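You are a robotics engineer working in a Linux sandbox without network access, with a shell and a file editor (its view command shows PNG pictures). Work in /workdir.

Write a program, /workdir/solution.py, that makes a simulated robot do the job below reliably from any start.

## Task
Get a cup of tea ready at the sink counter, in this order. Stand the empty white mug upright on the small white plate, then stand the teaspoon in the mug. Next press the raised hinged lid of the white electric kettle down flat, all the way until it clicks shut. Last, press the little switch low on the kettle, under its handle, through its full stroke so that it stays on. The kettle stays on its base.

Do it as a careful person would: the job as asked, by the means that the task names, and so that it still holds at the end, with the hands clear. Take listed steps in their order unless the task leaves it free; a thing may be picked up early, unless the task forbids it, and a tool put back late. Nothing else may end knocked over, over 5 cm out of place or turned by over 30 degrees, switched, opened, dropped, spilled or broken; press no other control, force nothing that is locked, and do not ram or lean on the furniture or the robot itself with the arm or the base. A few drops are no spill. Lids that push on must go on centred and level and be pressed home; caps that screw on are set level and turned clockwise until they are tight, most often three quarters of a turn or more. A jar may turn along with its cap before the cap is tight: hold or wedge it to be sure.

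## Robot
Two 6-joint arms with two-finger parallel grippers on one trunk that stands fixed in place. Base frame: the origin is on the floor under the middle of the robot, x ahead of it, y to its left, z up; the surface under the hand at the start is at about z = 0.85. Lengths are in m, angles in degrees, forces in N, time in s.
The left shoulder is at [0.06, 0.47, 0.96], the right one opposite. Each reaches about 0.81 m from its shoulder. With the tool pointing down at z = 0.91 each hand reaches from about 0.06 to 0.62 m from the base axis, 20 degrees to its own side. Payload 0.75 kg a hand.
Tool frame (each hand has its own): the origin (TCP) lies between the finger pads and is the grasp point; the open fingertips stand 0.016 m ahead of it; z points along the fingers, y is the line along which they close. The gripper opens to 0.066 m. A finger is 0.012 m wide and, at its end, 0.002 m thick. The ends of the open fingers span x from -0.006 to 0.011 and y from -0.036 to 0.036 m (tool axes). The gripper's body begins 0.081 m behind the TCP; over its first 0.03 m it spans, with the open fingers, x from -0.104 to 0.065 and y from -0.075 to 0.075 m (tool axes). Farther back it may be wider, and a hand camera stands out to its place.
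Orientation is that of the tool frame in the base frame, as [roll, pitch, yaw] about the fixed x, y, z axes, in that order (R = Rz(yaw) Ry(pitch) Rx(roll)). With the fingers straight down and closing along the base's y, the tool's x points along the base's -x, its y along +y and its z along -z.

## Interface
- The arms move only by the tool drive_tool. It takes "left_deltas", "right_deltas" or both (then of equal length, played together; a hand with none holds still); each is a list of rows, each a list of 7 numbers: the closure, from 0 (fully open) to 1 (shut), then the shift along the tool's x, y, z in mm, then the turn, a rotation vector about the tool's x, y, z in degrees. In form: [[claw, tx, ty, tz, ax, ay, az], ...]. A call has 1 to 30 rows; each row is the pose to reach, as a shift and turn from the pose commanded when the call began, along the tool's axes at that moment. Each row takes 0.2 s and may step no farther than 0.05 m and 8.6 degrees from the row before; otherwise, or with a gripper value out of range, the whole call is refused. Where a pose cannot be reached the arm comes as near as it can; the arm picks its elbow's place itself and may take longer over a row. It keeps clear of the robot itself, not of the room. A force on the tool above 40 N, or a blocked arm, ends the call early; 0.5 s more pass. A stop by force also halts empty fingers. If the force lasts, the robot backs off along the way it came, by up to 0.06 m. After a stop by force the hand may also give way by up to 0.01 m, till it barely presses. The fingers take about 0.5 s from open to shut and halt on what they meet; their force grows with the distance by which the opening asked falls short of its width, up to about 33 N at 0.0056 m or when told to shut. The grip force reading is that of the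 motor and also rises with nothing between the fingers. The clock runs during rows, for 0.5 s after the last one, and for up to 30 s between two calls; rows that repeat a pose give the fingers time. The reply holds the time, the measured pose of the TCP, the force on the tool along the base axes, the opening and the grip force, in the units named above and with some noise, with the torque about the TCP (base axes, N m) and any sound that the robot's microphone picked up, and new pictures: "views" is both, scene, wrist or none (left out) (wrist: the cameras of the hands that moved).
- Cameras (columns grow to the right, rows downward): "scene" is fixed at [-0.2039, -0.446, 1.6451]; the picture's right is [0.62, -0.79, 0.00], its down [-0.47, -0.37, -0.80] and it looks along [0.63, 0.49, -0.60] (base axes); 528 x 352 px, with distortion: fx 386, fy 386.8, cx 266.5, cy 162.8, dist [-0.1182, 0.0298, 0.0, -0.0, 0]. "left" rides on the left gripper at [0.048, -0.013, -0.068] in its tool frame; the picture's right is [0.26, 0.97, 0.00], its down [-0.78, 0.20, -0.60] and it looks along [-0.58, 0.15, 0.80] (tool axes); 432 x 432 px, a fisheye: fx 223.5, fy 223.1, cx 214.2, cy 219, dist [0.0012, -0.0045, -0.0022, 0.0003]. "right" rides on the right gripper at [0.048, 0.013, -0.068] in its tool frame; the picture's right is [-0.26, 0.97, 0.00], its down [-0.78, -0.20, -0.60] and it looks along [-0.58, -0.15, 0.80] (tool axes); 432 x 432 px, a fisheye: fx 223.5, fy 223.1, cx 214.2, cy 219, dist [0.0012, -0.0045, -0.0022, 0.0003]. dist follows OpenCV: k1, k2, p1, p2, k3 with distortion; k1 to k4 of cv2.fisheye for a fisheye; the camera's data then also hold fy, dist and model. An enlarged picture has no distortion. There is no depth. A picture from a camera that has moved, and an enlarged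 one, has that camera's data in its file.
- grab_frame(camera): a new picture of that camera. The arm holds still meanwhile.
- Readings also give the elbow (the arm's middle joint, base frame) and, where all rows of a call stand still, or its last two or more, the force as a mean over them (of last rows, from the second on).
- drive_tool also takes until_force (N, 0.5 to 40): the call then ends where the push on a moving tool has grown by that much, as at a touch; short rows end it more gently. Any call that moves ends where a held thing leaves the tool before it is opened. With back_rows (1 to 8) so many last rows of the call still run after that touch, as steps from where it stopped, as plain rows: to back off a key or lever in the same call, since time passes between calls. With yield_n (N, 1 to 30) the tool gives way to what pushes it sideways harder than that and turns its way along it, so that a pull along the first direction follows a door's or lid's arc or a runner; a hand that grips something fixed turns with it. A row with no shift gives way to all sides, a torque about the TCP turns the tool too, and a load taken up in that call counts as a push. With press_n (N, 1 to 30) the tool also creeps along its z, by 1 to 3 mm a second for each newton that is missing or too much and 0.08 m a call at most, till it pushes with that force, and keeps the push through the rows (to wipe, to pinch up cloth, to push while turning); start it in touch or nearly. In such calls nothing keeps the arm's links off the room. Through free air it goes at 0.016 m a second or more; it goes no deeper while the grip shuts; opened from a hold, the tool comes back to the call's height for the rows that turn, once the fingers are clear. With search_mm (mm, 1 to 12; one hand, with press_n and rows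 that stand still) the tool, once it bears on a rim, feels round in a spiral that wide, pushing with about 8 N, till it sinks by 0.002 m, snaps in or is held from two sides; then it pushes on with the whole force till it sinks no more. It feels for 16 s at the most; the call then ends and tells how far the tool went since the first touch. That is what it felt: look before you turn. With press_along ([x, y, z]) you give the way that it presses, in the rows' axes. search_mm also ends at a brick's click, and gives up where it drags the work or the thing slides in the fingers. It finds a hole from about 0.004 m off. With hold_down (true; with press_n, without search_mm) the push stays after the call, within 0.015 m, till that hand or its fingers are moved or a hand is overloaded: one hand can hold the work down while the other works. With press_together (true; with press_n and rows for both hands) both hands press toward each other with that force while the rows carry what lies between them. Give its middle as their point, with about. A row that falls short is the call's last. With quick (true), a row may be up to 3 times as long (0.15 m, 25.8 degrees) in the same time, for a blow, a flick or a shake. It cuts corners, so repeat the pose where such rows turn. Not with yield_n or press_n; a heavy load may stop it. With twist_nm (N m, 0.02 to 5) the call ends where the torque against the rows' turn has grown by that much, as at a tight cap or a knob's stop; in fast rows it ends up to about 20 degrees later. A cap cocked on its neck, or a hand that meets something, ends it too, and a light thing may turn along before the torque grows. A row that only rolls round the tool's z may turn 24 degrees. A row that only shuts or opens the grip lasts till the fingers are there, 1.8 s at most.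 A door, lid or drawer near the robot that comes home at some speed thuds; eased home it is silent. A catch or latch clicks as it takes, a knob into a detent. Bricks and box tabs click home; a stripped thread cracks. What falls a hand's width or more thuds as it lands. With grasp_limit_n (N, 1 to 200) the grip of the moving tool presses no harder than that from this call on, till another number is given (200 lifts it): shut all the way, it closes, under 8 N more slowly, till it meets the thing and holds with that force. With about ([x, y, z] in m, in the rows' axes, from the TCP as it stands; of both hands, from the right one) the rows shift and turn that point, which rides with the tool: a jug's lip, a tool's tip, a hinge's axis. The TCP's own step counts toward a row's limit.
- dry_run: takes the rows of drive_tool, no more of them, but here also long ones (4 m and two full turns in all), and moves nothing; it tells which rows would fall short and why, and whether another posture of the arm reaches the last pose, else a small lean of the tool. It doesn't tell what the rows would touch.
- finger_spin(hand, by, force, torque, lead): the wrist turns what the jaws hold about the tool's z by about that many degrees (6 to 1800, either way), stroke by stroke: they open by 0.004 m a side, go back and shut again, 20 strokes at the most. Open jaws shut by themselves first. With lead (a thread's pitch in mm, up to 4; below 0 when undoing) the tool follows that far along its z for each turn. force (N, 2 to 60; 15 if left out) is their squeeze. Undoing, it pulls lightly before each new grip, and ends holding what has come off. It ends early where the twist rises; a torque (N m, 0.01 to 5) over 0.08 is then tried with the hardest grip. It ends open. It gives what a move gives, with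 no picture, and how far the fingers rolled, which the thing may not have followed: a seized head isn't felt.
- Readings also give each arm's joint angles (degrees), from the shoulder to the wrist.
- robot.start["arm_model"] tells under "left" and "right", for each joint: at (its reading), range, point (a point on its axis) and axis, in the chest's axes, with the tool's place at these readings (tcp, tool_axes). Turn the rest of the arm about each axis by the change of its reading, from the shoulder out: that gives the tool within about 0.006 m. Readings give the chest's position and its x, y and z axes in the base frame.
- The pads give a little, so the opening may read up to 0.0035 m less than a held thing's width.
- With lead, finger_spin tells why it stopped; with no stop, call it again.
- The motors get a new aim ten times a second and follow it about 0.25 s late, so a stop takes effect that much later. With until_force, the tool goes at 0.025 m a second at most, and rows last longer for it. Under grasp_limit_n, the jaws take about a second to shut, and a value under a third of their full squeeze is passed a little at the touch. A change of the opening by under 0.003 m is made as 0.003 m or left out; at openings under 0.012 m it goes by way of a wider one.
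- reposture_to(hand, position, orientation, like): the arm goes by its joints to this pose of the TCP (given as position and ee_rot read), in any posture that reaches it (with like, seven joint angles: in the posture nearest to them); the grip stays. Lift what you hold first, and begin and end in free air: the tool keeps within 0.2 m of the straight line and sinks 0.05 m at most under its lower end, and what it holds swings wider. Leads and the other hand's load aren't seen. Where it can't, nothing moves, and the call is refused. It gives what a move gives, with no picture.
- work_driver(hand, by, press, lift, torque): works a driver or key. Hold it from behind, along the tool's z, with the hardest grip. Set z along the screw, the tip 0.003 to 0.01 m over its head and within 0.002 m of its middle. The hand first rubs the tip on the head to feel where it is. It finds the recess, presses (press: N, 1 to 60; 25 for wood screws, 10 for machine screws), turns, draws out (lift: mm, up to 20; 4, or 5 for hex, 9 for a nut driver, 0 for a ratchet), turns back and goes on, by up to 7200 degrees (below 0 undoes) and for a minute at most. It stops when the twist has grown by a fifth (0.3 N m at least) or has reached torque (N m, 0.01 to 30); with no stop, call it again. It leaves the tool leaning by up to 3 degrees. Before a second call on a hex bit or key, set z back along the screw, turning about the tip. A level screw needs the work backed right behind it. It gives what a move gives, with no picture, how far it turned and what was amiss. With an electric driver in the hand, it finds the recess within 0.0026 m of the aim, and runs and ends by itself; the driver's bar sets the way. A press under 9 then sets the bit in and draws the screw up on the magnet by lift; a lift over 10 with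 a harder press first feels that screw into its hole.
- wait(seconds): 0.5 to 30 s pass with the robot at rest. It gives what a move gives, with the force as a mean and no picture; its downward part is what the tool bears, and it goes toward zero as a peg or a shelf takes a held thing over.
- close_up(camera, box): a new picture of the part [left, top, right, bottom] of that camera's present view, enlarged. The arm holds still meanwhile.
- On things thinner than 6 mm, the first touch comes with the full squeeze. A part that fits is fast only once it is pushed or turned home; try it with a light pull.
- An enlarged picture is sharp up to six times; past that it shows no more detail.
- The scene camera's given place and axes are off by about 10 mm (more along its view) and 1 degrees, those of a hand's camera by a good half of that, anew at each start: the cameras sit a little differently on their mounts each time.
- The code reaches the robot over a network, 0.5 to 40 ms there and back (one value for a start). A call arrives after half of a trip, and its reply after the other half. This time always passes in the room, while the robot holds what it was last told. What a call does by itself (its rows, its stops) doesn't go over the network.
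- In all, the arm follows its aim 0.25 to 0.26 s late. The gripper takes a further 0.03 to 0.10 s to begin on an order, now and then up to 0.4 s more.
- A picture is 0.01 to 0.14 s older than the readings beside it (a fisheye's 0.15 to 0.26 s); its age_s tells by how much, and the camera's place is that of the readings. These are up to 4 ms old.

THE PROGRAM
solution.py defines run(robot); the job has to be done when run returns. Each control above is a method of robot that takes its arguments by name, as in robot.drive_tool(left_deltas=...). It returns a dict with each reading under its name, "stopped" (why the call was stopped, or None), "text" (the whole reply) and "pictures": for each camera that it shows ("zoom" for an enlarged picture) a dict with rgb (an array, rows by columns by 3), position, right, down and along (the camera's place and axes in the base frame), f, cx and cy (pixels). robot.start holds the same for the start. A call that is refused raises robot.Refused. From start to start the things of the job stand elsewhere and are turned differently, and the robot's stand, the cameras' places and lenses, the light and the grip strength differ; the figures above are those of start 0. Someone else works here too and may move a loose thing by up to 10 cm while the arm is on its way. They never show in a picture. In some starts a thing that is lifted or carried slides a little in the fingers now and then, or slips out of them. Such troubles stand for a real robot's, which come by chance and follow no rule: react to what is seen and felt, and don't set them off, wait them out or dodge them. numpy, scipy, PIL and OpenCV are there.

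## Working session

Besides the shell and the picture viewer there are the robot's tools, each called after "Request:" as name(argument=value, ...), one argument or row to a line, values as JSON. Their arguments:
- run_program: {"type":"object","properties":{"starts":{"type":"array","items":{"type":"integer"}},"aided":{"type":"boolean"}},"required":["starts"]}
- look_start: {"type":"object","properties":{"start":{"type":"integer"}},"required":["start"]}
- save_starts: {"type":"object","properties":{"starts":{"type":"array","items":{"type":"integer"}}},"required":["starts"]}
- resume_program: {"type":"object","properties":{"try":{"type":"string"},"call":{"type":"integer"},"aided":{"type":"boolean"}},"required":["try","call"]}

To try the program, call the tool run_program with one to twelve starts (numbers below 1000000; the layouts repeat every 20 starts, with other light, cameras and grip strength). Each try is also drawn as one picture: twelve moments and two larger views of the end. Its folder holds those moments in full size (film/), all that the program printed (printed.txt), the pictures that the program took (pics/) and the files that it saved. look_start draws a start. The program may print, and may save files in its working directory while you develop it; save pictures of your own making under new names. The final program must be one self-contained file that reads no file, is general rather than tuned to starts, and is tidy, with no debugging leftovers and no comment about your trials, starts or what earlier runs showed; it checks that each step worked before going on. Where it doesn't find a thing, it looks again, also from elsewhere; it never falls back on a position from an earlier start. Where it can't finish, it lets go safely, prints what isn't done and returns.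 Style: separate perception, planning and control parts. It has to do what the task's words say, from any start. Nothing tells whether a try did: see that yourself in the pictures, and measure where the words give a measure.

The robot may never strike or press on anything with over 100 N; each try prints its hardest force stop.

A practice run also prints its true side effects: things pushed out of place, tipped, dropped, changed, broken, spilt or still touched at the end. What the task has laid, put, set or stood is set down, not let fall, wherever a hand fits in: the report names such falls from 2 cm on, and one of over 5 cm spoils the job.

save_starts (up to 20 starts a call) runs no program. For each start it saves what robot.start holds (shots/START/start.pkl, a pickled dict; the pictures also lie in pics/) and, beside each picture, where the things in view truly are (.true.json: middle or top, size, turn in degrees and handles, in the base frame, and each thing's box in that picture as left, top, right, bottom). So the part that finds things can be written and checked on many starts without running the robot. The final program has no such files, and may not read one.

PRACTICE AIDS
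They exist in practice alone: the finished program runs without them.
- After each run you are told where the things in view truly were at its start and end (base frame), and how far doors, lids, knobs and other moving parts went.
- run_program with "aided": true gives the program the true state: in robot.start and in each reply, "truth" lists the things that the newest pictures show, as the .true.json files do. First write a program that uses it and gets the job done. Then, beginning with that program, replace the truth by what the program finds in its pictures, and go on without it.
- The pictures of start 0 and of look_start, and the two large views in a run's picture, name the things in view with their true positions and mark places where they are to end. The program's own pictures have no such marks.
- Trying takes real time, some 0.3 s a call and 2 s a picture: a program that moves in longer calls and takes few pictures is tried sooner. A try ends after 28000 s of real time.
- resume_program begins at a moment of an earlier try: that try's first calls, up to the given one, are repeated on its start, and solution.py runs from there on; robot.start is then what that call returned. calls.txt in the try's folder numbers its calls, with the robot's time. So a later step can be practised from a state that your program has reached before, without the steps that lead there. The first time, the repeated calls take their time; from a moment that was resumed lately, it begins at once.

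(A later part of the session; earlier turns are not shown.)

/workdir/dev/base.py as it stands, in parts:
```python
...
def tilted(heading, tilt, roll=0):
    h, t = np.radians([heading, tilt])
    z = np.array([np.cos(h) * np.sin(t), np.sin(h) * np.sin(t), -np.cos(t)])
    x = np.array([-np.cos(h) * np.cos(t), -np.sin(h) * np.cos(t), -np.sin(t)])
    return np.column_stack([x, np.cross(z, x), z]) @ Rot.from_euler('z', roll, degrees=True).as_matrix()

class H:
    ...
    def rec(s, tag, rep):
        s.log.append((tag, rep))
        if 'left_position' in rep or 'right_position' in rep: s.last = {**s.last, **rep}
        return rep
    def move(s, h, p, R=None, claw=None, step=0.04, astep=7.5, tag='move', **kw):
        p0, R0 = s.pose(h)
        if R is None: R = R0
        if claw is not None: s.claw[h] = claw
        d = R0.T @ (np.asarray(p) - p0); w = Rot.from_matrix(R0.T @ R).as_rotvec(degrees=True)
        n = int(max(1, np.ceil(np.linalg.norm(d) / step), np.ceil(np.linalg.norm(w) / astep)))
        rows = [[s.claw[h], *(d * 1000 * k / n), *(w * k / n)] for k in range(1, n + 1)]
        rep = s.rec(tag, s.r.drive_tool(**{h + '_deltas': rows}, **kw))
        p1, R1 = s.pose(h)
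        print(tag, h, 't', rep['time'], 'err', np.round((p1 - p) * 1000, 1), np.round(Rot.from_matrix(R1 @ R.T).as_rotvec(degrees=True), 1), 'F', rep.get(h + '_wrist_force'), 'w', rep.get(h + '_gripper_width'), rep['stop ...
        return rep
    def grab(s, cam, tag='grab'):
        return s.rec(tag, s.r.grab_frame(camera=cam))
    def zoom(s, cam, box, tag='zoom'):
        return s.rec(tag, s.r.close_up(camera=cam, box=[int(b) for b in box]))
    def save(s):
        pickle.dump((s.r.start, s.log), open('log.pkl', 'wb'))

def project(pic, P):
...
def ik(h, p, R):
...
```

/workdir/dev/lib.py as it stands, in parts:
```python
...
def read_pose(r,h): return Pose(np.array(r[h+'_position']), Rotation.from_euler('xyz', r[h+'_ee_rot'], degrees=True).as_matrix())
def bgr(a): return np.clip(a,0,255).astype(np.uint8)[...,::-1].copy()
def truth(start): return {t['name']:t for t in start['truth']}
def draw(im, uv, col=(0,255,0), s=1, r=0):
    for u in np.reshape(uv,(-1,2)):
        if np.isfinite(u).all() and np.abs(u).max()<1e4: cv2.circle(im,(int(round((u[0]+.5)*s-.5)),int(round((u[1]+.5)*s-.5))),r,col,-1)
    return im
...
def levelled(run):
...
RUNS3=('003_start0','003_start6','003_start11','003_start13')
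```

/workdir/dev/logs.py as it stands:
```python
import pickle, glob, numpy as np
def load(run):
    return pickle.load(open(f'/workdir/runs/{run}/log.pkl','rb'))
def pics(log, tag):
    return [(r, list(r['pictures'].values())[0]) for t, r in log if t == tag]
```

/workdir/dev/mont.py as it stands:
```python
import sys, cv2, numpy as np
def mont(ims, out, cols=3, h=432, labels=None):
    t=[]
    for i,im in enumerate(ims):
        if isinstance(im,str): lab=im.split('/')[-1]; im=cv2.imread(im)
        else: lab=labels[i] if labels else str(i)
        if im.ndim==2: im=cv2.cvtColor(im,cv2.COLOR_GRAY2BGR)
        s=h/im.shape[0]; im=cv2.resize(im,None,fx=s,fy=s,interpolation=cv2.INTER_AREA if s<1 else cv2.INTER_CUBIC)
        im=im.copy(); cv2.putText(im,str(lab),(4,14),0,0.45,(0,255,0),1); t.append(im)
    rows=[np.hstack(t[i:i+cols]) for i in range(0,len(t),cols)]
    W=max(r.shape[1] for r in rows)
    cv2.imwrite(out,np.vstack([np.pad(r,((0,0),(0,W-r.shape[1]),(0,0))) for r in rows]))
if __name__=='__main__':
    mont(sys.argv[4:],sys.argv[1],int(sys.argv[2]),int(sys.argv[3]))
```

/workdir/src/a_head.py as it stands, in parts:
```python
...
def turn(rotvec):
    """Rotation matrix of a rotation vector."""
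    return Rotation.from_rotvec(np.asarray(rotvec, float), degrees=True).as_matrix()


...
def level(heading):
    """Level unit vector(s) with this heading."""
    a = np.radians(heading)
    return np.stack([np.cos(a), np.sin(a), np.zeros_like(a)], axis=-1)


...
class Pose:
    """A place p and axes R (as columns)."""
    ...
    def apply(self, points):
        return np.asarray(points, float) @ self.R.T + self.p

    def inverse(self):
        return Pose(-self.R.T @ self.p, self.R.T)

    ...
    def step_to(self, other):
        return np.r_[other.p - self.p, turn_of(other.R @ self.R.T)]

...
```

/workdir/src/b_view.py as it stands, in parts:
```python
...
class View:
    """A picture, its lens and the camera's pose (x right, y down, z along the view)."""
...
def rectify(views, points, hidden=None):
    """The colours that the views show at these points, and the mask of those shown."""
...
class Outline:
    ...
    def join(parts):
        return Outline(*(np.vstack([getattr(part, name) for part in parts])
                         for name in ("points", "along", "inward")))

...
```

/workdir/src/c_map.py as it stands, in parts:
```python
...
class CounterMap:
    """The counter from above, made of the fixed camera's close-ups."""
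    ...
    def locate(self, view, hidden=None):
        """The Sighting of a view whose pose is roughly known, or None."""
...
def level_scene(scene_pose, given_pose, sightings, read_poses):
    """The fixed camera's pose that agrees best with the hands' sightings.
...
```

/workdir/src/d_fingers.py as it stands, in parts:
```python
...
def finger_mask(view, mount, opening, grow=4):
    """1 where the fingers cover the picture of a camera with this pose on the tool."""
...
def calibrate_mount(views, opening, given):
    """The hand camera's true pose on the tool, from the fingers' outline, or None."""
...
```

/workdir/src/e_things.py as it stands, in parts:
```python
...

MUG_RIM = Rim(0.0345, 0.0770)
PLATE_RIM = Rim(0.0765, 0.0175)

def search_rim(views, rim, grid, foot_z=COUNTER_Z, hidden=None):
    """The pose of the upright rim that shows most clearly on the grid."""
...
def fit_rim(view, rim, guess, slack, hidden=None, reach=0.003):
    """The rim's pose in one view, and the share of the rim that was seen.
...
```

View /workdir/view/a.png

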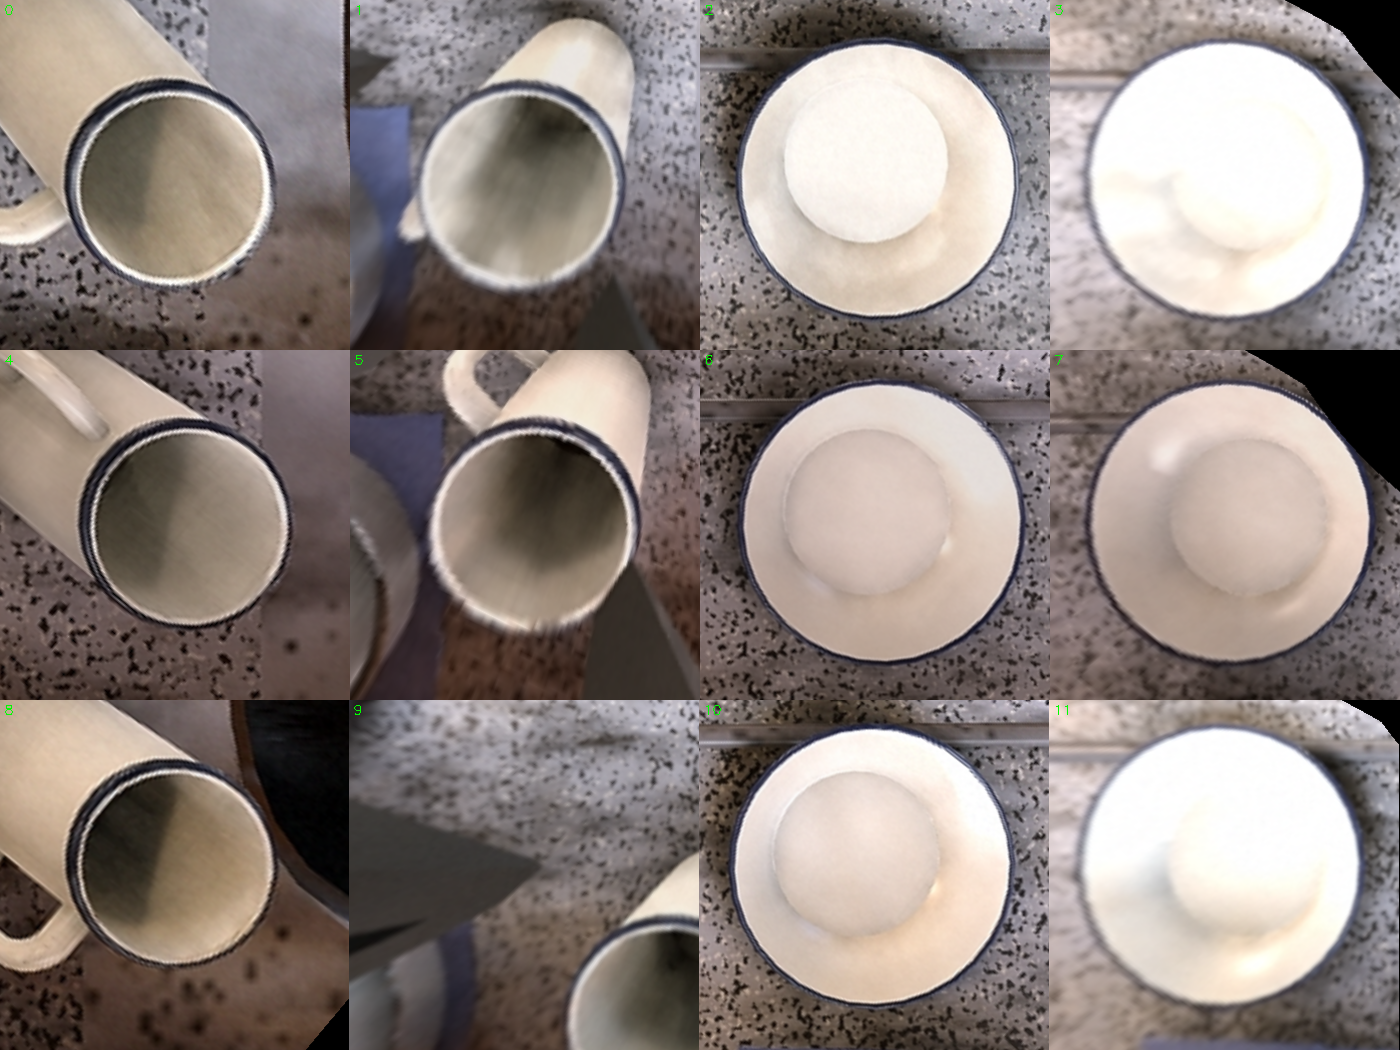

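```bash
cd /workdir; sed -i 's/Rim(0.0345, 0.0770)/Rim(0.0385, 0.0775)/; s/Rim(0.0765, 0.0175)/Rim(0.0783, 0.0180)/' src/e_things.py; cat > dev/t4.py <<'EOF'
from lib import *
for run in RUNS3:
    s,log,pose,tl,hv=levelled(run); T=truth(s); print(run)
    for name,rim,tr in (('mug',MUG_RIM,np.array(T['white mug']['centre'])-0.0193*level(T['white mug']['yaw'])),('plate',PLATE_RIM,np.array(T['small enamel plate']['centre']))):
        g=search_rim(tl,rim,MAP_GRID)
        for v in tl+[hv[k][2] for k in (7,10,11)]:
            p,sh=fit_rim(v,rim,g,[0.005,0.005,0.02,3])
            if sh>0.5: print('  ',name,v.model,np.round((p.p-[tr[0],tr[1],COUNTER_Z+rim.height])*1000,1),np.round(p.R[:2,2]*57,1),round(sh,2))
EOF
cd dev; time python3 t4.py
```

```text
003_start0
   mug plain [ 3.2 -2.4 -0. ] [ 1.3 -0.5] 0.52
   mug plain [ 0.4 -5.3  4.5] [-0.3 -0.7] 0.96
   mug fisheye [-0.2 -0.6  5.9] [ 0.1 -0.7] 0.7
   mug fisheye [ 3.  -1.1  1.8] [-1.   0.4] 0.99
   plate plain [ 6.6  4.  -5.7] [0.1 0.1] 0.82
   plate plain [ 7.   4.1 -6.1] [ 0. -0.] 1.0
   plate fisheye [ 2.  -1.7 -2. ] [ 0.3 -0.1] 0.74
   plate fisheye [ 2.7  0.3 -0.8] [ 0.1 -0.1] 1.0
003_start6
   mug plain [-8.6 -7.3 15.1] [ 0.  -0.6] 1.0
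   mug fisheye [-5.3  4.5  6.4] [-0.4  0.1] 0.69
   mug fisheye [-5.2  6.   5.6] [-0.2  0.8] 0.96
   mug fisheye [-3.   2.7  3.4] [-0.6 -0.6] 0.53
   plate plain [-5.4 -0.9  9.3] [0.6 0.2] 0.92
   plate plain [-4.6 -0.4  8. ] [0.4 0.1] 0.99
   plate fisheye [-2.1  3.4  0.4] [0.3 0.2] 0.56
   plate fisheye [-1.9  4.3  1.9] [0.4 0.2] 1.0
003_start11
   mug plain [-13.2 -13.1  15.6] [-0.2 -0.6] 1.0
   mug fisheye [-6.7 -0.1  3.5] [-0.6  0.6] 0.99
   plate plain [-4.9 -1.1 -0.4] [ 0.  -0.1] 0.74
   plate plain [-5.7 -2.   1.3] [-0.   0.1] 1.0
   plate fisheye [-5.4 -1.3  0.5] [-0. -0.] 1.0
003_start13
   mug plain [-14.7 -12.3  11.4] [-0.1 -0.7] 0.96
   mug fisheye [-8.7 -0.   3.1] [ 0.2 -0.9] 0.62
   mug fisheye [-10.9   2.4   3.7] [-0.1  0.1] 1.0
   plate plain [-5.7 -0.2  2.7] [0.  0.1] 1.0
   plate plain [-4.9  0.6  1.6] [ 0. -0.] 0.67
   plate fisheye [-4.7  2.1  1.1] [-0.   0.4] 0.74
   plate fisheye [-4.1  1.7  0.8] [0.4 0.1] 0.7
real	0m12.847s
user	0m12.870s
sys	0m0.520s
```

```bash
cd /workdir; sed -i 's/Rim(0.0385, 0.0775)/Rim(0.0391, 0.0775)/; s/Rim(0.0783, 0.0180)/Rim(0.0785, 0.0180)/' src/e_things.py; cat > dev/e3.py <<'EOF'
def run(robot):
    h = H(robot)
    sc = robot.start['pictures']['scene']
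    h.move('right', [0.25, -0.66, 1.16], tilted(-45, 0), views='none')
    h.move('right', [0.05, -0.75, 1.16], tilted(-90, 0), views='none')
    h.move('right', [0.04, -1.0, 1.0], tilted(-90, 10), views='none')
    h.grab('scene', 'parked')
    for x, y in ((0.45, -0.3), (0.45, -0.05), (0.45, 0.2)):
        P = np.array([[x + a, y + b, 0.85] for a in (-.17, .17) for b in (-.14, .14)])
        u = project(sc, P); lo = np.maximum(u.min(0), 0); hi = np.minimum(u.max(0), [528, 352])
        h.zoom('scene', [*lo, *hi], 'tile')
    h.move('right', [0.05, -0.75, 1.16], tilted(-90, 0), views='none')
    h.move('right', [0.25, -0.66, 1.16], tilted(-45, 0), views='none')
    h.move('right', [0.36, -0.40, 1.12], tilted(10, 0), views='none')
    h.move('right', [0.42, -0.23, 0.91], tilted(0, 0), views='none')
    def step(d, n=3, tag='step', **kw):
        R = h.pose('right')[1]
        rep = h.rec(tag, robot.drive_tool(right_deltas=[[0, *(R.T @ d), 0, 0, 0]] * n, views='wrist', **kw)); rep['d'] = d
        return rep
    step([0, 0, 0], 1); step([0, 0, 0], 1); step([0, 0, 0], 3)
    for ax in np.eye(3):
        for k in (3, 3, -3, -3, -3, -3, -3, 3, 3, 3):
            step(ax * k)
    R = h.pose('right')[1]
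    rows = [[0, *(R.T @ [0, 0, -3.0 * k]), 0, 0, 0] for k in range(1, 21)]
    rep = h.rec('step', robot.drive_tool(right_deltas=rows, views='wrist', until_force=6)); rep['d'] = [0, 0, -60]
    print(rep['text'][:400], rep['stopped'])
    step([0, 0, 0]); step([0, 0, -3]); step([0, 0, -3]); step([0, 0, -3]); step([0, 0, 10]); step([0, 0, 10]); step([0, 0, 10])
    h.save()
EOF
sed -i 's/^        print(tag, h/        if 0: print(tag, h/' dev/base.py; cat dev/base.py dev/e3.py > solution.py
```

```text
(no output)
```

Request:
run_program(
  starts=[13],
)

```text
start 13: the program ran to its end; ended at 61 s after 52 calls; force stops 0; side effects: none; picture: runs/004_start13/film.png
truly, at the start (base frame, m): white mug middle [0.342, 0.23, 0.889], turned -79.0 degrees; small enamel plate middle [0.354, -0.002, 0.859], turned 62.0 degrees; teaspoon middle [0.414, -0.3, 0.853], turned 40.0 degrees; grounds mug top [0.338, 0.248, 0.856], turned -79.0 degrees; kettle lid middle [0.593, -0.075, 1.119], turned to 82.0 degrees (shut 0.0, open 82.0); kettle switch middle [0.602, -0.127, 0.889], turned to 0.0 degrees (shut 0.0, open 14.0); water jug middle [0.416, -0.55, 0.925], turned 0.0 degrees; coffee bean jar lid middle [0.26, -0.71, 0.964], turned -90.0 degrees; sink tap middle [0.603, 0.51, 1.053], turned to 0.0 degrees (shut 0.0, open 120.0); sponge middle [0.281, -0.329, 0.87]; immersion heater middle [0.448, -0.43, 0.867], turned 180.0 degrees; coffee bean jar middle [0.26, -0.71, 0.909], turned -90.0 degrees; sink blind winder middle [0.652, -0.376, 1.344], turned to 0.0 degrees (shut 0.0, open 1440.0); immersion heater plug middle [0.688, -0.5, 1.0], turned -90.0 degrees; ground coffee jar lid middle [0.25, -0.82, 0.934], turned -90.0 degrees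; immersion heater switch middle [0.67, -0.61, 0.993], turned to -0.0 degrees (shut 0.0, open 55.0)
truly, at the end (base frame, m): white mug middle [0.342, 0.23, 0.889], turned -79.0 degrees; small enamel plate middle [0.354, -0.002, 0.859], turned 62.0 degrees; teaspoon middle [0.414, -0.3, 0.853], turned 40.0 degrees; grounds mug top [0.338, 0.248, 0.856], turned -79.0 degrees; kettle lid middle [0.593, -0.075, 1.119], turned to 82.0 degrees (shut 0.0, open 82.0); kettle switch middle [0.602, -0.127, 0.889], turned to 0.0 degrees (shut 0.0, open 14.0); sponge middle [0.281, -0.329, 0.87]; immersion heater middle [0.448, -0.43, 0.867], turned 180.0 degrees; kettle base cord middle [0.659, -0.238, 0.876]; electric kettle middle [0.589, -0.055, 0.966], turned -80.0 degrees; kettle base middle [0.582, -0.024, 0.862], turned -80.0 degrees; blue cloth middle [0.58, -0.025, 0.851], its own corners [[0.477, -0.125, 0.851], [0.674, -0.13, 0.851], [0.68, 0.068, 0.853], [0.483, 0.074, 0.851]], 100% lying open; kettle base plug middle [0.688, -0.31, 1.0], turned -90.0 degrees; sink tap middle [0.603, 0.51, 1.053], turned to 0.0 degrees (shut 0.0, open 120.0); water jug middle [0.416, -0.55, 0.925], turned 0.0 degrees; immersion heater cord middle [0.65, -0.453, 0.875]
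truly, parts that move: kettle lid turns from 0 (shut) to 82 (open) degrees: 82 at the start, 82 to 82 on the way, 82 at the end; kettle switch turns from 0 (shut) to 14 (open) degrees: 0 at the start, 0 to 0 on the way, 0 at the end; sink tap turns from 0 (shut) to 120 (open) degrees: 0 at the start, 0 to 0 on the way, 0 at the end; sink blind winder turns from 0 (shut) to 1440 (open) degrees: 0 at the start, 0 to 0 on the way, 0 at the end; immersion heater switch turns from 0 (shut) to 55 (open) degrees: -0 at the start, -0 to -0 on the way, -0 at the end; coffee mill crank turns from 0 (shut) to 360 (open) degrees: 0 at the start, 0 to 0 on the way, 0 at the end
time: 53.1
left_position: [0.3004, 0.4702, 1.1577]
left_ee_rot: [179.9, -0.5, -179.9]
left_wrist_force: [-0.6, 0.1, 1.1]
left_wrist_torque: [-0.04, 0.04, 0.05]
left_gripper_width: 0.066
left_grip_force: 0.1
left_joint angles: [0.1, -19.3, 0.0, 90.9, -0.1, 108.9, 0.1]
left_elbow: [0.017, 0.4699, 1.2628]
right_position: [0.4226, -0.231, 0.9049]
right_ee_rot: [-179.6, -0.1, -179.5]
right_wrist_force: stopped in row 5 (right hand): the force on the tool changed by as much as was asked; the commanded pose now lies on the row's line, as far along as the tool got
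```

```bash
cd /workdir; cat > dev/t6.py <<'EOF'
from lib import *
s,log=load('004_start13')
tiles=[View.of(p) for r,p in pics(log,'tile')]; given=tiles[0].pose
st=pics(log,'step'); v0=View.of(st[2][1]); g=read_pose(st[2][0],'right').inverse()@v0.pose
m=calibrate_mount([v0],0.066,g); use=[View.of(s['pictures']['right']),v0]; pose=given
for it in range(2):
    M=CounterMap([t.at(pose) for t in tiles]); pose=level_scene(pose,given,[M.locate(v) for v in use],[v.pose for v in use])
M=CounterMap([t.at(pose) for t in tiles]); c=np.zeros(3); o=read_pose(st[2][0],'right')
for r,p in st:
    rd=read_pose(r,'right'); v=View.of(p).at(rd@m); S=M.locate(v,finger_mask(v,m,0.066)); tr=S.view.pose@m.inverse(); c=c+r['d']
    print(c,'read',np.round((rd.p-o.p)*1000,1),'true',np.round((tr.p-o.p)*1000,1),np.round(o.step_to(tr)[3:],1),'tipz %.1f'%(1000*(tr.apply(FINGERTIP)[2]-.85)),r['right_wrist_force'],len(S.points))
mont([bgr(rectify(tiles,M.points)[0]),bgr(View.of(pics(log,'parked')[0][1]).rgb)],'/workdir/view/a.png',2,352)
EOF
cd dev; time python3 t6.py
```

```text
[0. 0. 0.] read [-0.4 -0.4 -0.2] true [0.5 6.  0.7] [ 1.3 -1.7 -2.6] tipz 46.3 [-11.6, -8.0, 0.7] 269
[0. 0. 0.] read [-0.3 -0.2 -0.1] true [0.7 6.1 0.8] [ 1.3 -1.7 -2.6] tipz 46.4 [-10.3, -7.7, -0.1] 269
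[0. 0. 0.] read [0. 0. 0.] true [0.9 6.4 0.9] [ 1.4 -1.7 -2.6] tipz 46.5 [-10.0, -7.7, 0.5] 271
[3. 0. 0.] read [ 2.6  1.8 -0.1] true [3.4 8.  1. ] [ 1.5 -1.9 -2.6] tipz 46.5 [-6.9, -4.9, 1.6] 268
[6. 0. 0.] read [ 4.2  2.1 -0.3] true [5.1 8.4 0.9] [ 1.5 -2.  -2.7] tipz 46.4 [-13.6, -7.7, -1.2] 270
[3. 0. 0.] read [ 4.3  2.1 -0.4] true [5.2 8.4 0.8] [ 1.6 -2.  -2.7] tipz 46.4 [3.8, 1.4, 4.3] 270
[0. 0. 0.] read [ 2.6  2.6 -2.2] true [ 3.4  8.8 -0.9] [ 1.5 -1.9 -2.6] tipz 44.6 [7.1, 3.4, 4.1] 261
[-3.  0.  0.] read [-1.2  2.3 -5.7] true [-0.4  8.7 -4.5] [ 1.2 -1.5 -2.6] tipz 41.0 [10.1, 6.6, 1.9] 253
[-6.  0.  0.] read [-3.9  2.3 -8.2] true [-3.1  8.6 -7.1] [ 1.  -1.2 -2.5] tipz 38.5 [11.3, 6.9, 1.0] 239
[-9.  0.  0.] read [ -7.2   2.2 -11.1] true [ -6.4   8.3 -10. ] [ 0.8 -0.9 -2.5] tipz 35.7 [14.4, 8.9, -0.9] 229
[-6.  0.  0.] read [ -7.2   2.4 -10.9] true [-6.3  8.4 -9.8] [ 0.8 -0.9 -2.5] tipz 35.8 [-0.7, -1.0, -4.7] 230
[-3.  0.  0.] read [-4.6  2.5 -8.7] true [-3.9  8.8 -7.8] [ 1.  -1.3 -2.6] tipz 37.8 [-6.6, -3.3, -4.9] 237
[0. 0. 0.] read [-1.8  3.2 -5.7] true [-1.   9.4 -4.6] [ 1.2 -1.6 -2.6] tipz 41.0 [-8.9, -4.9, -2.7] 253
[0. 3. 0.] read [ 0.5  4.7 -3. ] true [ 1.2 10.9 -1.7] [ 1.5 -2.  -2.6] tipz 43.8 [-11.6, -8.4, -1.9] 253
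[0. 6. 0.] read [ 0.9  7.6 -0.4] true [ 1.7 13.9  0.8] [ 1.6 -2.1 -2.5] tipz 46.3 [-13.3, -8.9, -1.5] 261
[0. 3. 0.] read [ 1.   7.5 -0.5] true [ 1.8 13.8  0.7] [ 1.6 -2.1 -2.5] tipz 46.2 [-0.1, 0.7, 3.0] 263
[0. 0. 0.] read [ 2.2  4.9 -1. ] true [ 3.2 11.3  0.4] [ 1.6 -2.1 -2.6] tipz 45.9 [5.2, 4.5, 2.6] 263
[ 0. -3.  0.] read [ 1.7  1.6 -3. ] true [ 2.7  7.9 -1.8] [ 1.3 -1.8 -2.6] tipz 43.8 [8.0, 5.9, 2.9] 256
[ 0. -6.  0.] read [ 1.2 -1.8 -6.2] true [ 2.1  4.5 -5. ] [ 1.1 -1.5 -2.7] tipz 40.6 [9.8, 6.9, 1.9] 250
[ 0. -9.  0.] read [ 0.3 -5.  -8.4] true [ 1.3  1.3 -7.3] [ 0.9 -1.2 -2.7] tipz 38.3 [12.0, 9.1, 0.8] 241
[ 0. -6.  0.] read [ 0.3 -5.  -8.3] true [ 1.2  1.3 -7.3] [ 0.9 -1.2 -2.7] tipz 38.3 [4.8, 2.2, -1.8] 241
[ 0. -3.  0.] read [-0.4 -2.5 -7.6] true [ 0.5  3.7 -6.6] [ 1.  -1.3 -2.6] tipz 39.0 [-4.4, -4.1, -3.9] 243
[0. 0. 0.] read [ 0.2  0.5 -5. ] true [ 1.   6.8 -4.2] [ 1.2 -1.6 -2.6] tipz 41.4 [-8.7, -6.2, -3.5] 251
[0. 0. 3.] read [ 0.3  0.8 -3.6] true [ 1.1  6.9 -2.7] [ 1.1 -1.5 -2.6] tipz 42.9 [-6.8, -4.8, -3.9] 256
[0. 0. 6.] read [-0.4  0.5 -3.1] true [ 0.6  6.7 -2. ] [ 1.  -1.3 -2.6] tipz 43.6 [-5.6, -4.9, -4.8] 259
[0. 0. 3.] read [-0.2  0.7 -2.8] true [ 0.9  6.9 -1.6] [ 1.  -1.4 -2.6] tipz 44.0 [-3.3, -3.0, -2.7] 260
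[0. 0. 0.] read [ 0.9  1.5 -2.8] true [ 2.   7.8 -1.5] [ 1.2 -1.7 -2.6] tipz 44.1 [-1.9, -1.6, 1.3] 259
[ 0.  0. -3.] read [ 2.3  2.5 -2.6] true [ 3.2  8.7 -1.6] [ 1.5 -2.  -2.6] tipz 43.9 [4.7, 1.0, 3.9] 259
[ 0.  0. -6.] read [ 3.7  3.1 -2.9] true [ 4.3  9.6 -1.8] [ 1.8 -2.4 -2.6] tipz 43.7 [0.1, -1.1, 4.9] 256
[ 0.  0. -9.] read [ 3.8  3.3 -5.2] true [ 4.6  9.8 -3.8] [ 1.9 -2.6 -2.6] tipz 41.7 [2.5, 1.4, 6.7] 250
[ 0.  0. -6.] read [ 3.3  3.3 -5.4] true [ 4.1  9.7 -4.1] [ 1.8 -2.5 -2.6] tipz 41.4 [-2.3, -2.8, 1.5] 249
[ 0.  0. -3.] read [ 1.8  2.5 -5.4] true [ 2.8  8.8 -4.2] [ 1.5 -2.1 -2.6] tipz 41.3 [-4.0, -3.7, -1.0] 244
[0. 0. 0.] read [ 1.2  2.1 -5.3] true [ 2.   8.4 -4.2] [ 1.4 -1.9 -2.6] tipz 41.4 [-3.2, -2.3, -2.0] 253
[  0.   0. -60.] read [ 0.1  1.3 -6.8] true [ 2.1  8.5 -5.7] [ 1.5 -2.  -2.6] tipz 39.8 [-8.7, -6.9, -3.9] 239
[  0.   0. -60.] read [ 0.2  1.4 -6.7] true [ 1.   7.8 -5.4] [ 1.3 -1.7 -2.6] tipz 40.1 [0.8, 0.2, -0.1] 249
[  0.   0. -63.] read [ 1.6  2.3 -6.6] true [ 2.4  8.7 -5.4] [ 1.6 -2.1 -2.6] tipz 40.1 [2.6, 2.0, 3.2] 239
[  0.   0. -66.] read [ 2.9  3.7 -7. ] true [ 3.7  9.8 -5.6] [ 1.9 -2.5 -2.5] tipz 39.9 [3.8, 2.4, 6.1] 239
[  0.   0. -69.] read [ 2.3  3.4 -8.9] true [ 3.2  9.6 -7.5] [ 1.9 -2.6 -2.5] tipz 38.0 [-0.9, -1.1, 4.9] 237
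[  0.   0. -59.] read [-0.8  1.1 -8.7] true [ 0.2  7.6 -7.6] [ 1.3 -1.7 -2.5] tipz 37.9 [-7.1, -4.9, -4.4] 240
[  0.   0. -49.] read [-1.2  0.9 -4.4] true [-0.5  7.1 -3.3] [ 0.8 -1.1 -2.5] tipz 42.3 [-3.9, -1.1, -6.4] 262
[  0.   0. -39.] read [-1.4  0.6  1.9] true [-0.6  7.   2.4] [ 0.5 -0.6 -2.5] tipz 48.1 [-0.7, -0.6, -8.6] 281
real	0m16.142s
user	0m16.279s
sys	0m0.292s
```

```bash
cd /workdir
cat > dev/t7.py <<'EOF'
from lib import *
import base
from base import tilted, ik
def P(p,R): return Pose(np.array(p,float),R)
def run(name,seq):
    s,log=load(name); cmd={'left':P([.3,.47,1.16],tilted(0,0)),'right':P([.3,-.47,1.16],tilted(0,0))}; last=s; k=0; print(name)
    for tag,r in log:
        if tag=='move':
            h,p,R=seq[k]; k+=1; rd=read_pose(last,h); 
            if R is not None: cmd[h]=cmd[h]@(rd.inverse()@P(p,R))
        elif tag=='step':
            h='right'; rd=read_pose(last,h)
            if r['stopped']: break
            cmd[h]=cmd[h]@P(rd.R.T@r['d']/1000,np.eye(3))
        else: continue
        n=read_pose(r,h); q=ik(h,n.p,n.R); q0=ik(h,rd.p,rd.R); qc=ik(h,cmd[h].p,cmd[h].R); last=r
        if np.abs(q-q0).max()>0.35: print(h[0],' '.join('%6.2f%s'%(a,'+' if d>.15 else '-' if d<-.15 else ' ') for a,d in zip(qc-q,q-q0)),'  q',np.round(q))
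R='right';L='left'
run('004_start13',[(R,[0.25,-0.66,1.16],tilted(-45,0)),(R,[0.05,-0.75,1.16],tilted(-90,0)),(R,[0.04,-1,1],tilted(-90,10)),(R,[0.05,-0.75,1.16],tilted(-90,0)),(R,[0.25,-0.66,1.16],tilted(-45,0)),(R,[0.36,-.4,1.12],tilted(10,0)),(R,[0.42,-.23,.91],tilted(0,0))])
for nm in ('003_start0','003_start6'):
    m=np.array(truth(load(nm)[0])['white mug']['centre'])
    run(nm,[(R,[0.25,-0.66,1.16],tilted(-45,0)),(R,[0.06,-0.72,1.16],tilted(-90,0)),(R,[0.25,-0.66,1.16],tilted(-45,0)),(R,[0.36,-.4,1.12],tilted(10,0))]+[(R,[0.42,-.3,1.],tilted(20,0))]*3+[(R,[0.45,-0.28,0.98],tilted(30,25)),(R,[0.53,-0.25,0.97],tilted(30,30)),(R,[0.42,-0.28,1.05],tilted(30,40)),(R,[0.48,-0.26,1.2],tilted(40,35)),(R,[0.30,-0.50,1.16],tilted(0,0))]+[(L,[0.36,0.12,1.03],tilted(-45,0))]*3+[(L,m+[-0.06,0.04,0.12],tilted(-45,25)),(L,[0.36,0,1.02],tilted(-55,35))])
EOF
cd dev; python3 t7.py
```

```text
004_start13
r  -0.14-   0.02+  -0.30-  -0.12+  -0.26-   0.52-   q [-45. -15.  86.   0. 109.  -1.]
r  -0.20-   0.06+  -0.64-  -0.28+  -0.39-   0.32-   q [-92. -13.  85.   1. 108.  -2.]
r   0.03-  -0.24+  -0.56-  -0.36   -0.77-   0.13-   q [-93.  29.  60.   0.  82.  -2.]
r   0.24+  -2.04-   0.35+  -0.40-   0.52+   0.34+   q [-92. -11.  85.   0. 106.  -2.]
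r   0.63+   0.41-  -0.96+  -0.23-   0.44+   0.46+   q [-43. -16.  87.  -1. 108.   2.]
r  -0.31+   0.21+  -0.68+   0.23+  -0.25-  -0.44+   q [ 14.  -9.  88.  -0. 101.   4.]
r   0.21+   0.15+  -0.68+   0.21+  -0.61-   0.45+   q [33. 19. 93. -0. 69. 33.]
r  -0.08   -0.03+  -0.50-   0.21   -0.26    0.16    q [33. 20. 92. -0. 68. 33.]
r   0.05+  -0.69    0.12+   0.21   -0.20-   0.28    q [33. 20. 92. -0. 68. 33.]
r   0.01+  -1.10    0.04+   0.24   -0.21-   0.24+   q [34. 20. 93. -0. 68. 33.]
r   0.01+  -1.50    0.14+   0.30   -0.19-   0.21+   q [34. 20. 93. -0. 68. 34.]
r   0.03+  -1.93    0.21+   0.23   -0.28-   0.26+   q [34. 20. 94. -0. 67. 34.]
r  -0.29-  -1.03   -0.72-   0.30    0.19   -0.09-   q [34. 20. 93. -0. 67. 34.]
r  -0.34-  -0.59   -0.79-   0.21    0.23+  -0.11-   q [34. 20. 93. -0. 68. 33.]
r  -0.03   -0.31   -0.67-   0.26    0.28    0.18    q [34. 20. 92. -0. 68. 33.]
r  -0.01+  -0.03   -0.57-   0.29    0.13+   0.20+   q [34. 20. 92. -0. 68. 34.]
r  -0.25-  -0.65    0.27    0.24   -0.18   -0.02-   q [34. 20. 92. -0. 68. 33.]
r  -0.29-  -0.94    0.32+   0.34   -0.35   -0.20    q [33. 20. 92. -0. 68. 33.]
r  -0.25-  -1.25    0.14+   0.26   -0.17-  -0.13-   q [33. 20. 93. -0. 68. 33.]
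r  -0.30-  -1.48    0.04+   0.28   -0.21   -0.18-   q [33. 20. 93. -0. 68. 33.]
r   0.02+  -0.93   -0.65-   0.32    0.03    0.21+   q [33. 20. 93. -0. 68. 33.]
r   0.06+  -0.61   -0.63-   0.31    0.04+   0.26+   q [33. 20. 93. -0. 68. 33.]
r   0.02   -0.85   -0.58-   0.34    0.10+   0.21    q [33. 20. 92. -0. 68. 33.]
r  -0.01   -0.35    0.09    0.33   -0.35-   0.18    q [34. 20. 92. -0. 68. 33.]
r   0.03   -0.20    0.40    0.32   -0.45-   0.22    q [33. 20. 92. -0. 67. 33.]
r   0.00   -0.04    0.30+   0.35   -0.28-   0.18    q [34. 20. 93. -0. 67. 33.]
r  -0.05   -0.48   -0.30    0.33    0.16+   0.14    q [34. 20. 93. -0. 67. 33.]
003_start0
r  -0.25-   0.52+  -1.15-  -0.16+  -0.16-   0.10-   q [-45. -15.  87.   0. 109.  -0.]
r  -0.14-   0.57-  -1.33+  -0.27+  -0.10    0.18+   q [-90. -18.  90.   1. 109.   0.]
r   0.67+   0.66+  -1.10-  -0.51-  -0.30   -0.29-   q [-46. -14.  86.  -0. 109.  -0.]
r   0.44+   0.22+  -0.40+  -0.12-  -0.52-  -0.57+   q [ 13.  -9.  89.  -1. 101.   3.]
r   0.10+   0.11+  -0.57+   0.43   -0.45-  -0.26+   q [26.  8. 91. -1. 81.  5.]
r  -0.13   -0.20   -0.35    0.24+  -0.25-   0.03    q [26.  8. 91.  0. 81.  5.]
r  -0.06   -2.00-   0.54+   0.41+  -0.59-  -0.46-   q [ 25.   3. 107.   2.  47.  -6.]
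r   0.02-  -0.34+   0.07-   0.01+  -0.92-   0.11-   q [24. 13. 94.  5. 43. -9.]
r   0.20+  -1.82-   0.25+   0.05-  -0.31-   0.08+   q [ 27. -13. 116.   3.  37.  -5.]
r  -0.37-   0.52+  -1.52-   0.58+   0.89+  -0.46-   q [ 23.   1.  67.  10.  76. -17.]
r   0.42-  -1.26-   0.43+  -0.46-   0.16+   0.30+   q [ -8. -17.  89.   1. 109.  -8.]
l  -0.20-   0.61+  -2.06-  -0.08+   0.63-   0.20-   q [-49.  20.  69.   0.  91.  -5.]
l  -0.03-   0.10+  -1.15-  -0.19-   0.41+   0.16+   q [-50.  21.  67.   0.  92.  -4.]
l   0.28+  -1.58-  -0.16+  -0.59-  -0.33-   0.41+   q [-41.   7.  96.  -2.  54.   5.]
l  -0.13-   0.18+  -0.99-  -0.03+  -0.62-  -0.03-   q [-58.  15.  82.   3.  47.  -4.]
003_start6
r  -0.50-   0.60+  -0.82-  -0.27+  -0.26-  -0.19-   q [-45. -15.  86.   0. 109.  -0.]
r  -0.14-   0.46-  -1.22+  -0.36   -0.07-   0.34+   q [-90. -18.  90.   1. 108.   0.]
r   0.32+   0.46+  -0.87-  -0.34-  -0.24+  -0.48+   q [-46. -14.  86.  -1. 109.   0.]
r   0.41+   0.19+  -0.21+   0.05-  -0.68-  -0.28+   q [ 13.  -9.  89.  -1. 101.   3.]
r  -0.09+   0.46+  -1.14+   0.42+   0.05-  -0.46+   q [26.  8. 92. -1. 80.  5.]
r  -0.37-   0.19+  -0.86-   0.36+   0.45   -0.22-   q [26.  8. 91.  0. 80.  5.]
r  -0.14-  -0.18   -0.38-   0.06+   0.46+   0.05    q [25.  9. 91.  0. 81.  5.]
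r  -0.31   -2.09-   0.63+   0.51+  -1.02-  -0.74-   q [ 25.   3. 107.   2.  48.  -6.]
r  -0.37-   0.05+  -0.66-   0.64+  -0.54-  -0.84-   q [24. 12. 94.  5. 42. -9.]
r   0.07+  -1.90-   0.59+   0.09-  -0.38-  -0.26+   q [ 26. -12. 115.   4.  37.  -6.]
r  -0.43-  -0.53+   0.29-   0.60+  -0.04+  -0.50-   q [ 23.   2.  66.  10.  77. -17.]
r  -1.22-  -1.35-   0.51+  -0.14-   0.30+  -1.15+   q [ -7. -18.  90.   1. 108.  -7.]
l  -0.20-  -0.25+  -0.74-  -0.02+   0.24-   0.50-   q [-49.  20.  68.   0.  92.  -5.]
l   0.01   -0.61+  -0.21-  -0.22   -0.05+   0.50+   q [-50.  21.  67.   0.  92.  -4.]
l   0.24+  -2.18-   0.46+  -0.72-  -0.91-   0.78+   q [-43.   7.  96.  -1.  54.   2.]
l  -0.25-   0.18+  -1.29-  -0.27+  -0.66-  -0.04-   q [-58.  15.  83.   3.  46.  -4.]
```

```bash
cd /workdir
cat > dev/t8.py <<'EOF'
from lib import *
ims=[]
for run,off,ks in (('003_start0',[0.0025,-0.0005],(4,5)),('003_start11',[-0.0054,-0.0013],(4,))):
    s,log,pose,tl,hv=levelled(run)
    K=Pose(np.array([0.582+off[0],-0.074+off[1],0.85]),turn([0,0,-80]))
    u,z=np.meshgrid(np.arange(-0.11,0.17,0.0005),np.arange(0.34,-0.03,-0.0005))
    P=K.apply(np.stack([u,0*u,z],-1))
    for v in [View.of(pics(log,'kettle')[0][1]).at(pose)][:len(ks)-1]+[hv[k][2] for k in ks[-1:]]:
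        im=bgr(rectify([v],P)[0])
        for a in np.arange(-0.1,0.17,0.02):
            for b in np.arange(0,0.34,0.02): draw(im,[(a+.11)/.0005,(0.34-b)/.0005],(0,255,0) if abs(round(a*100))%10 and round(b*100)%10 else (0,0,255),r=1)
        ims.append(im)
mont(ims,'/workdir/view/a.png',3,740)
EOF
cd dev; python3 t8.py
```

```text
(no output)
```

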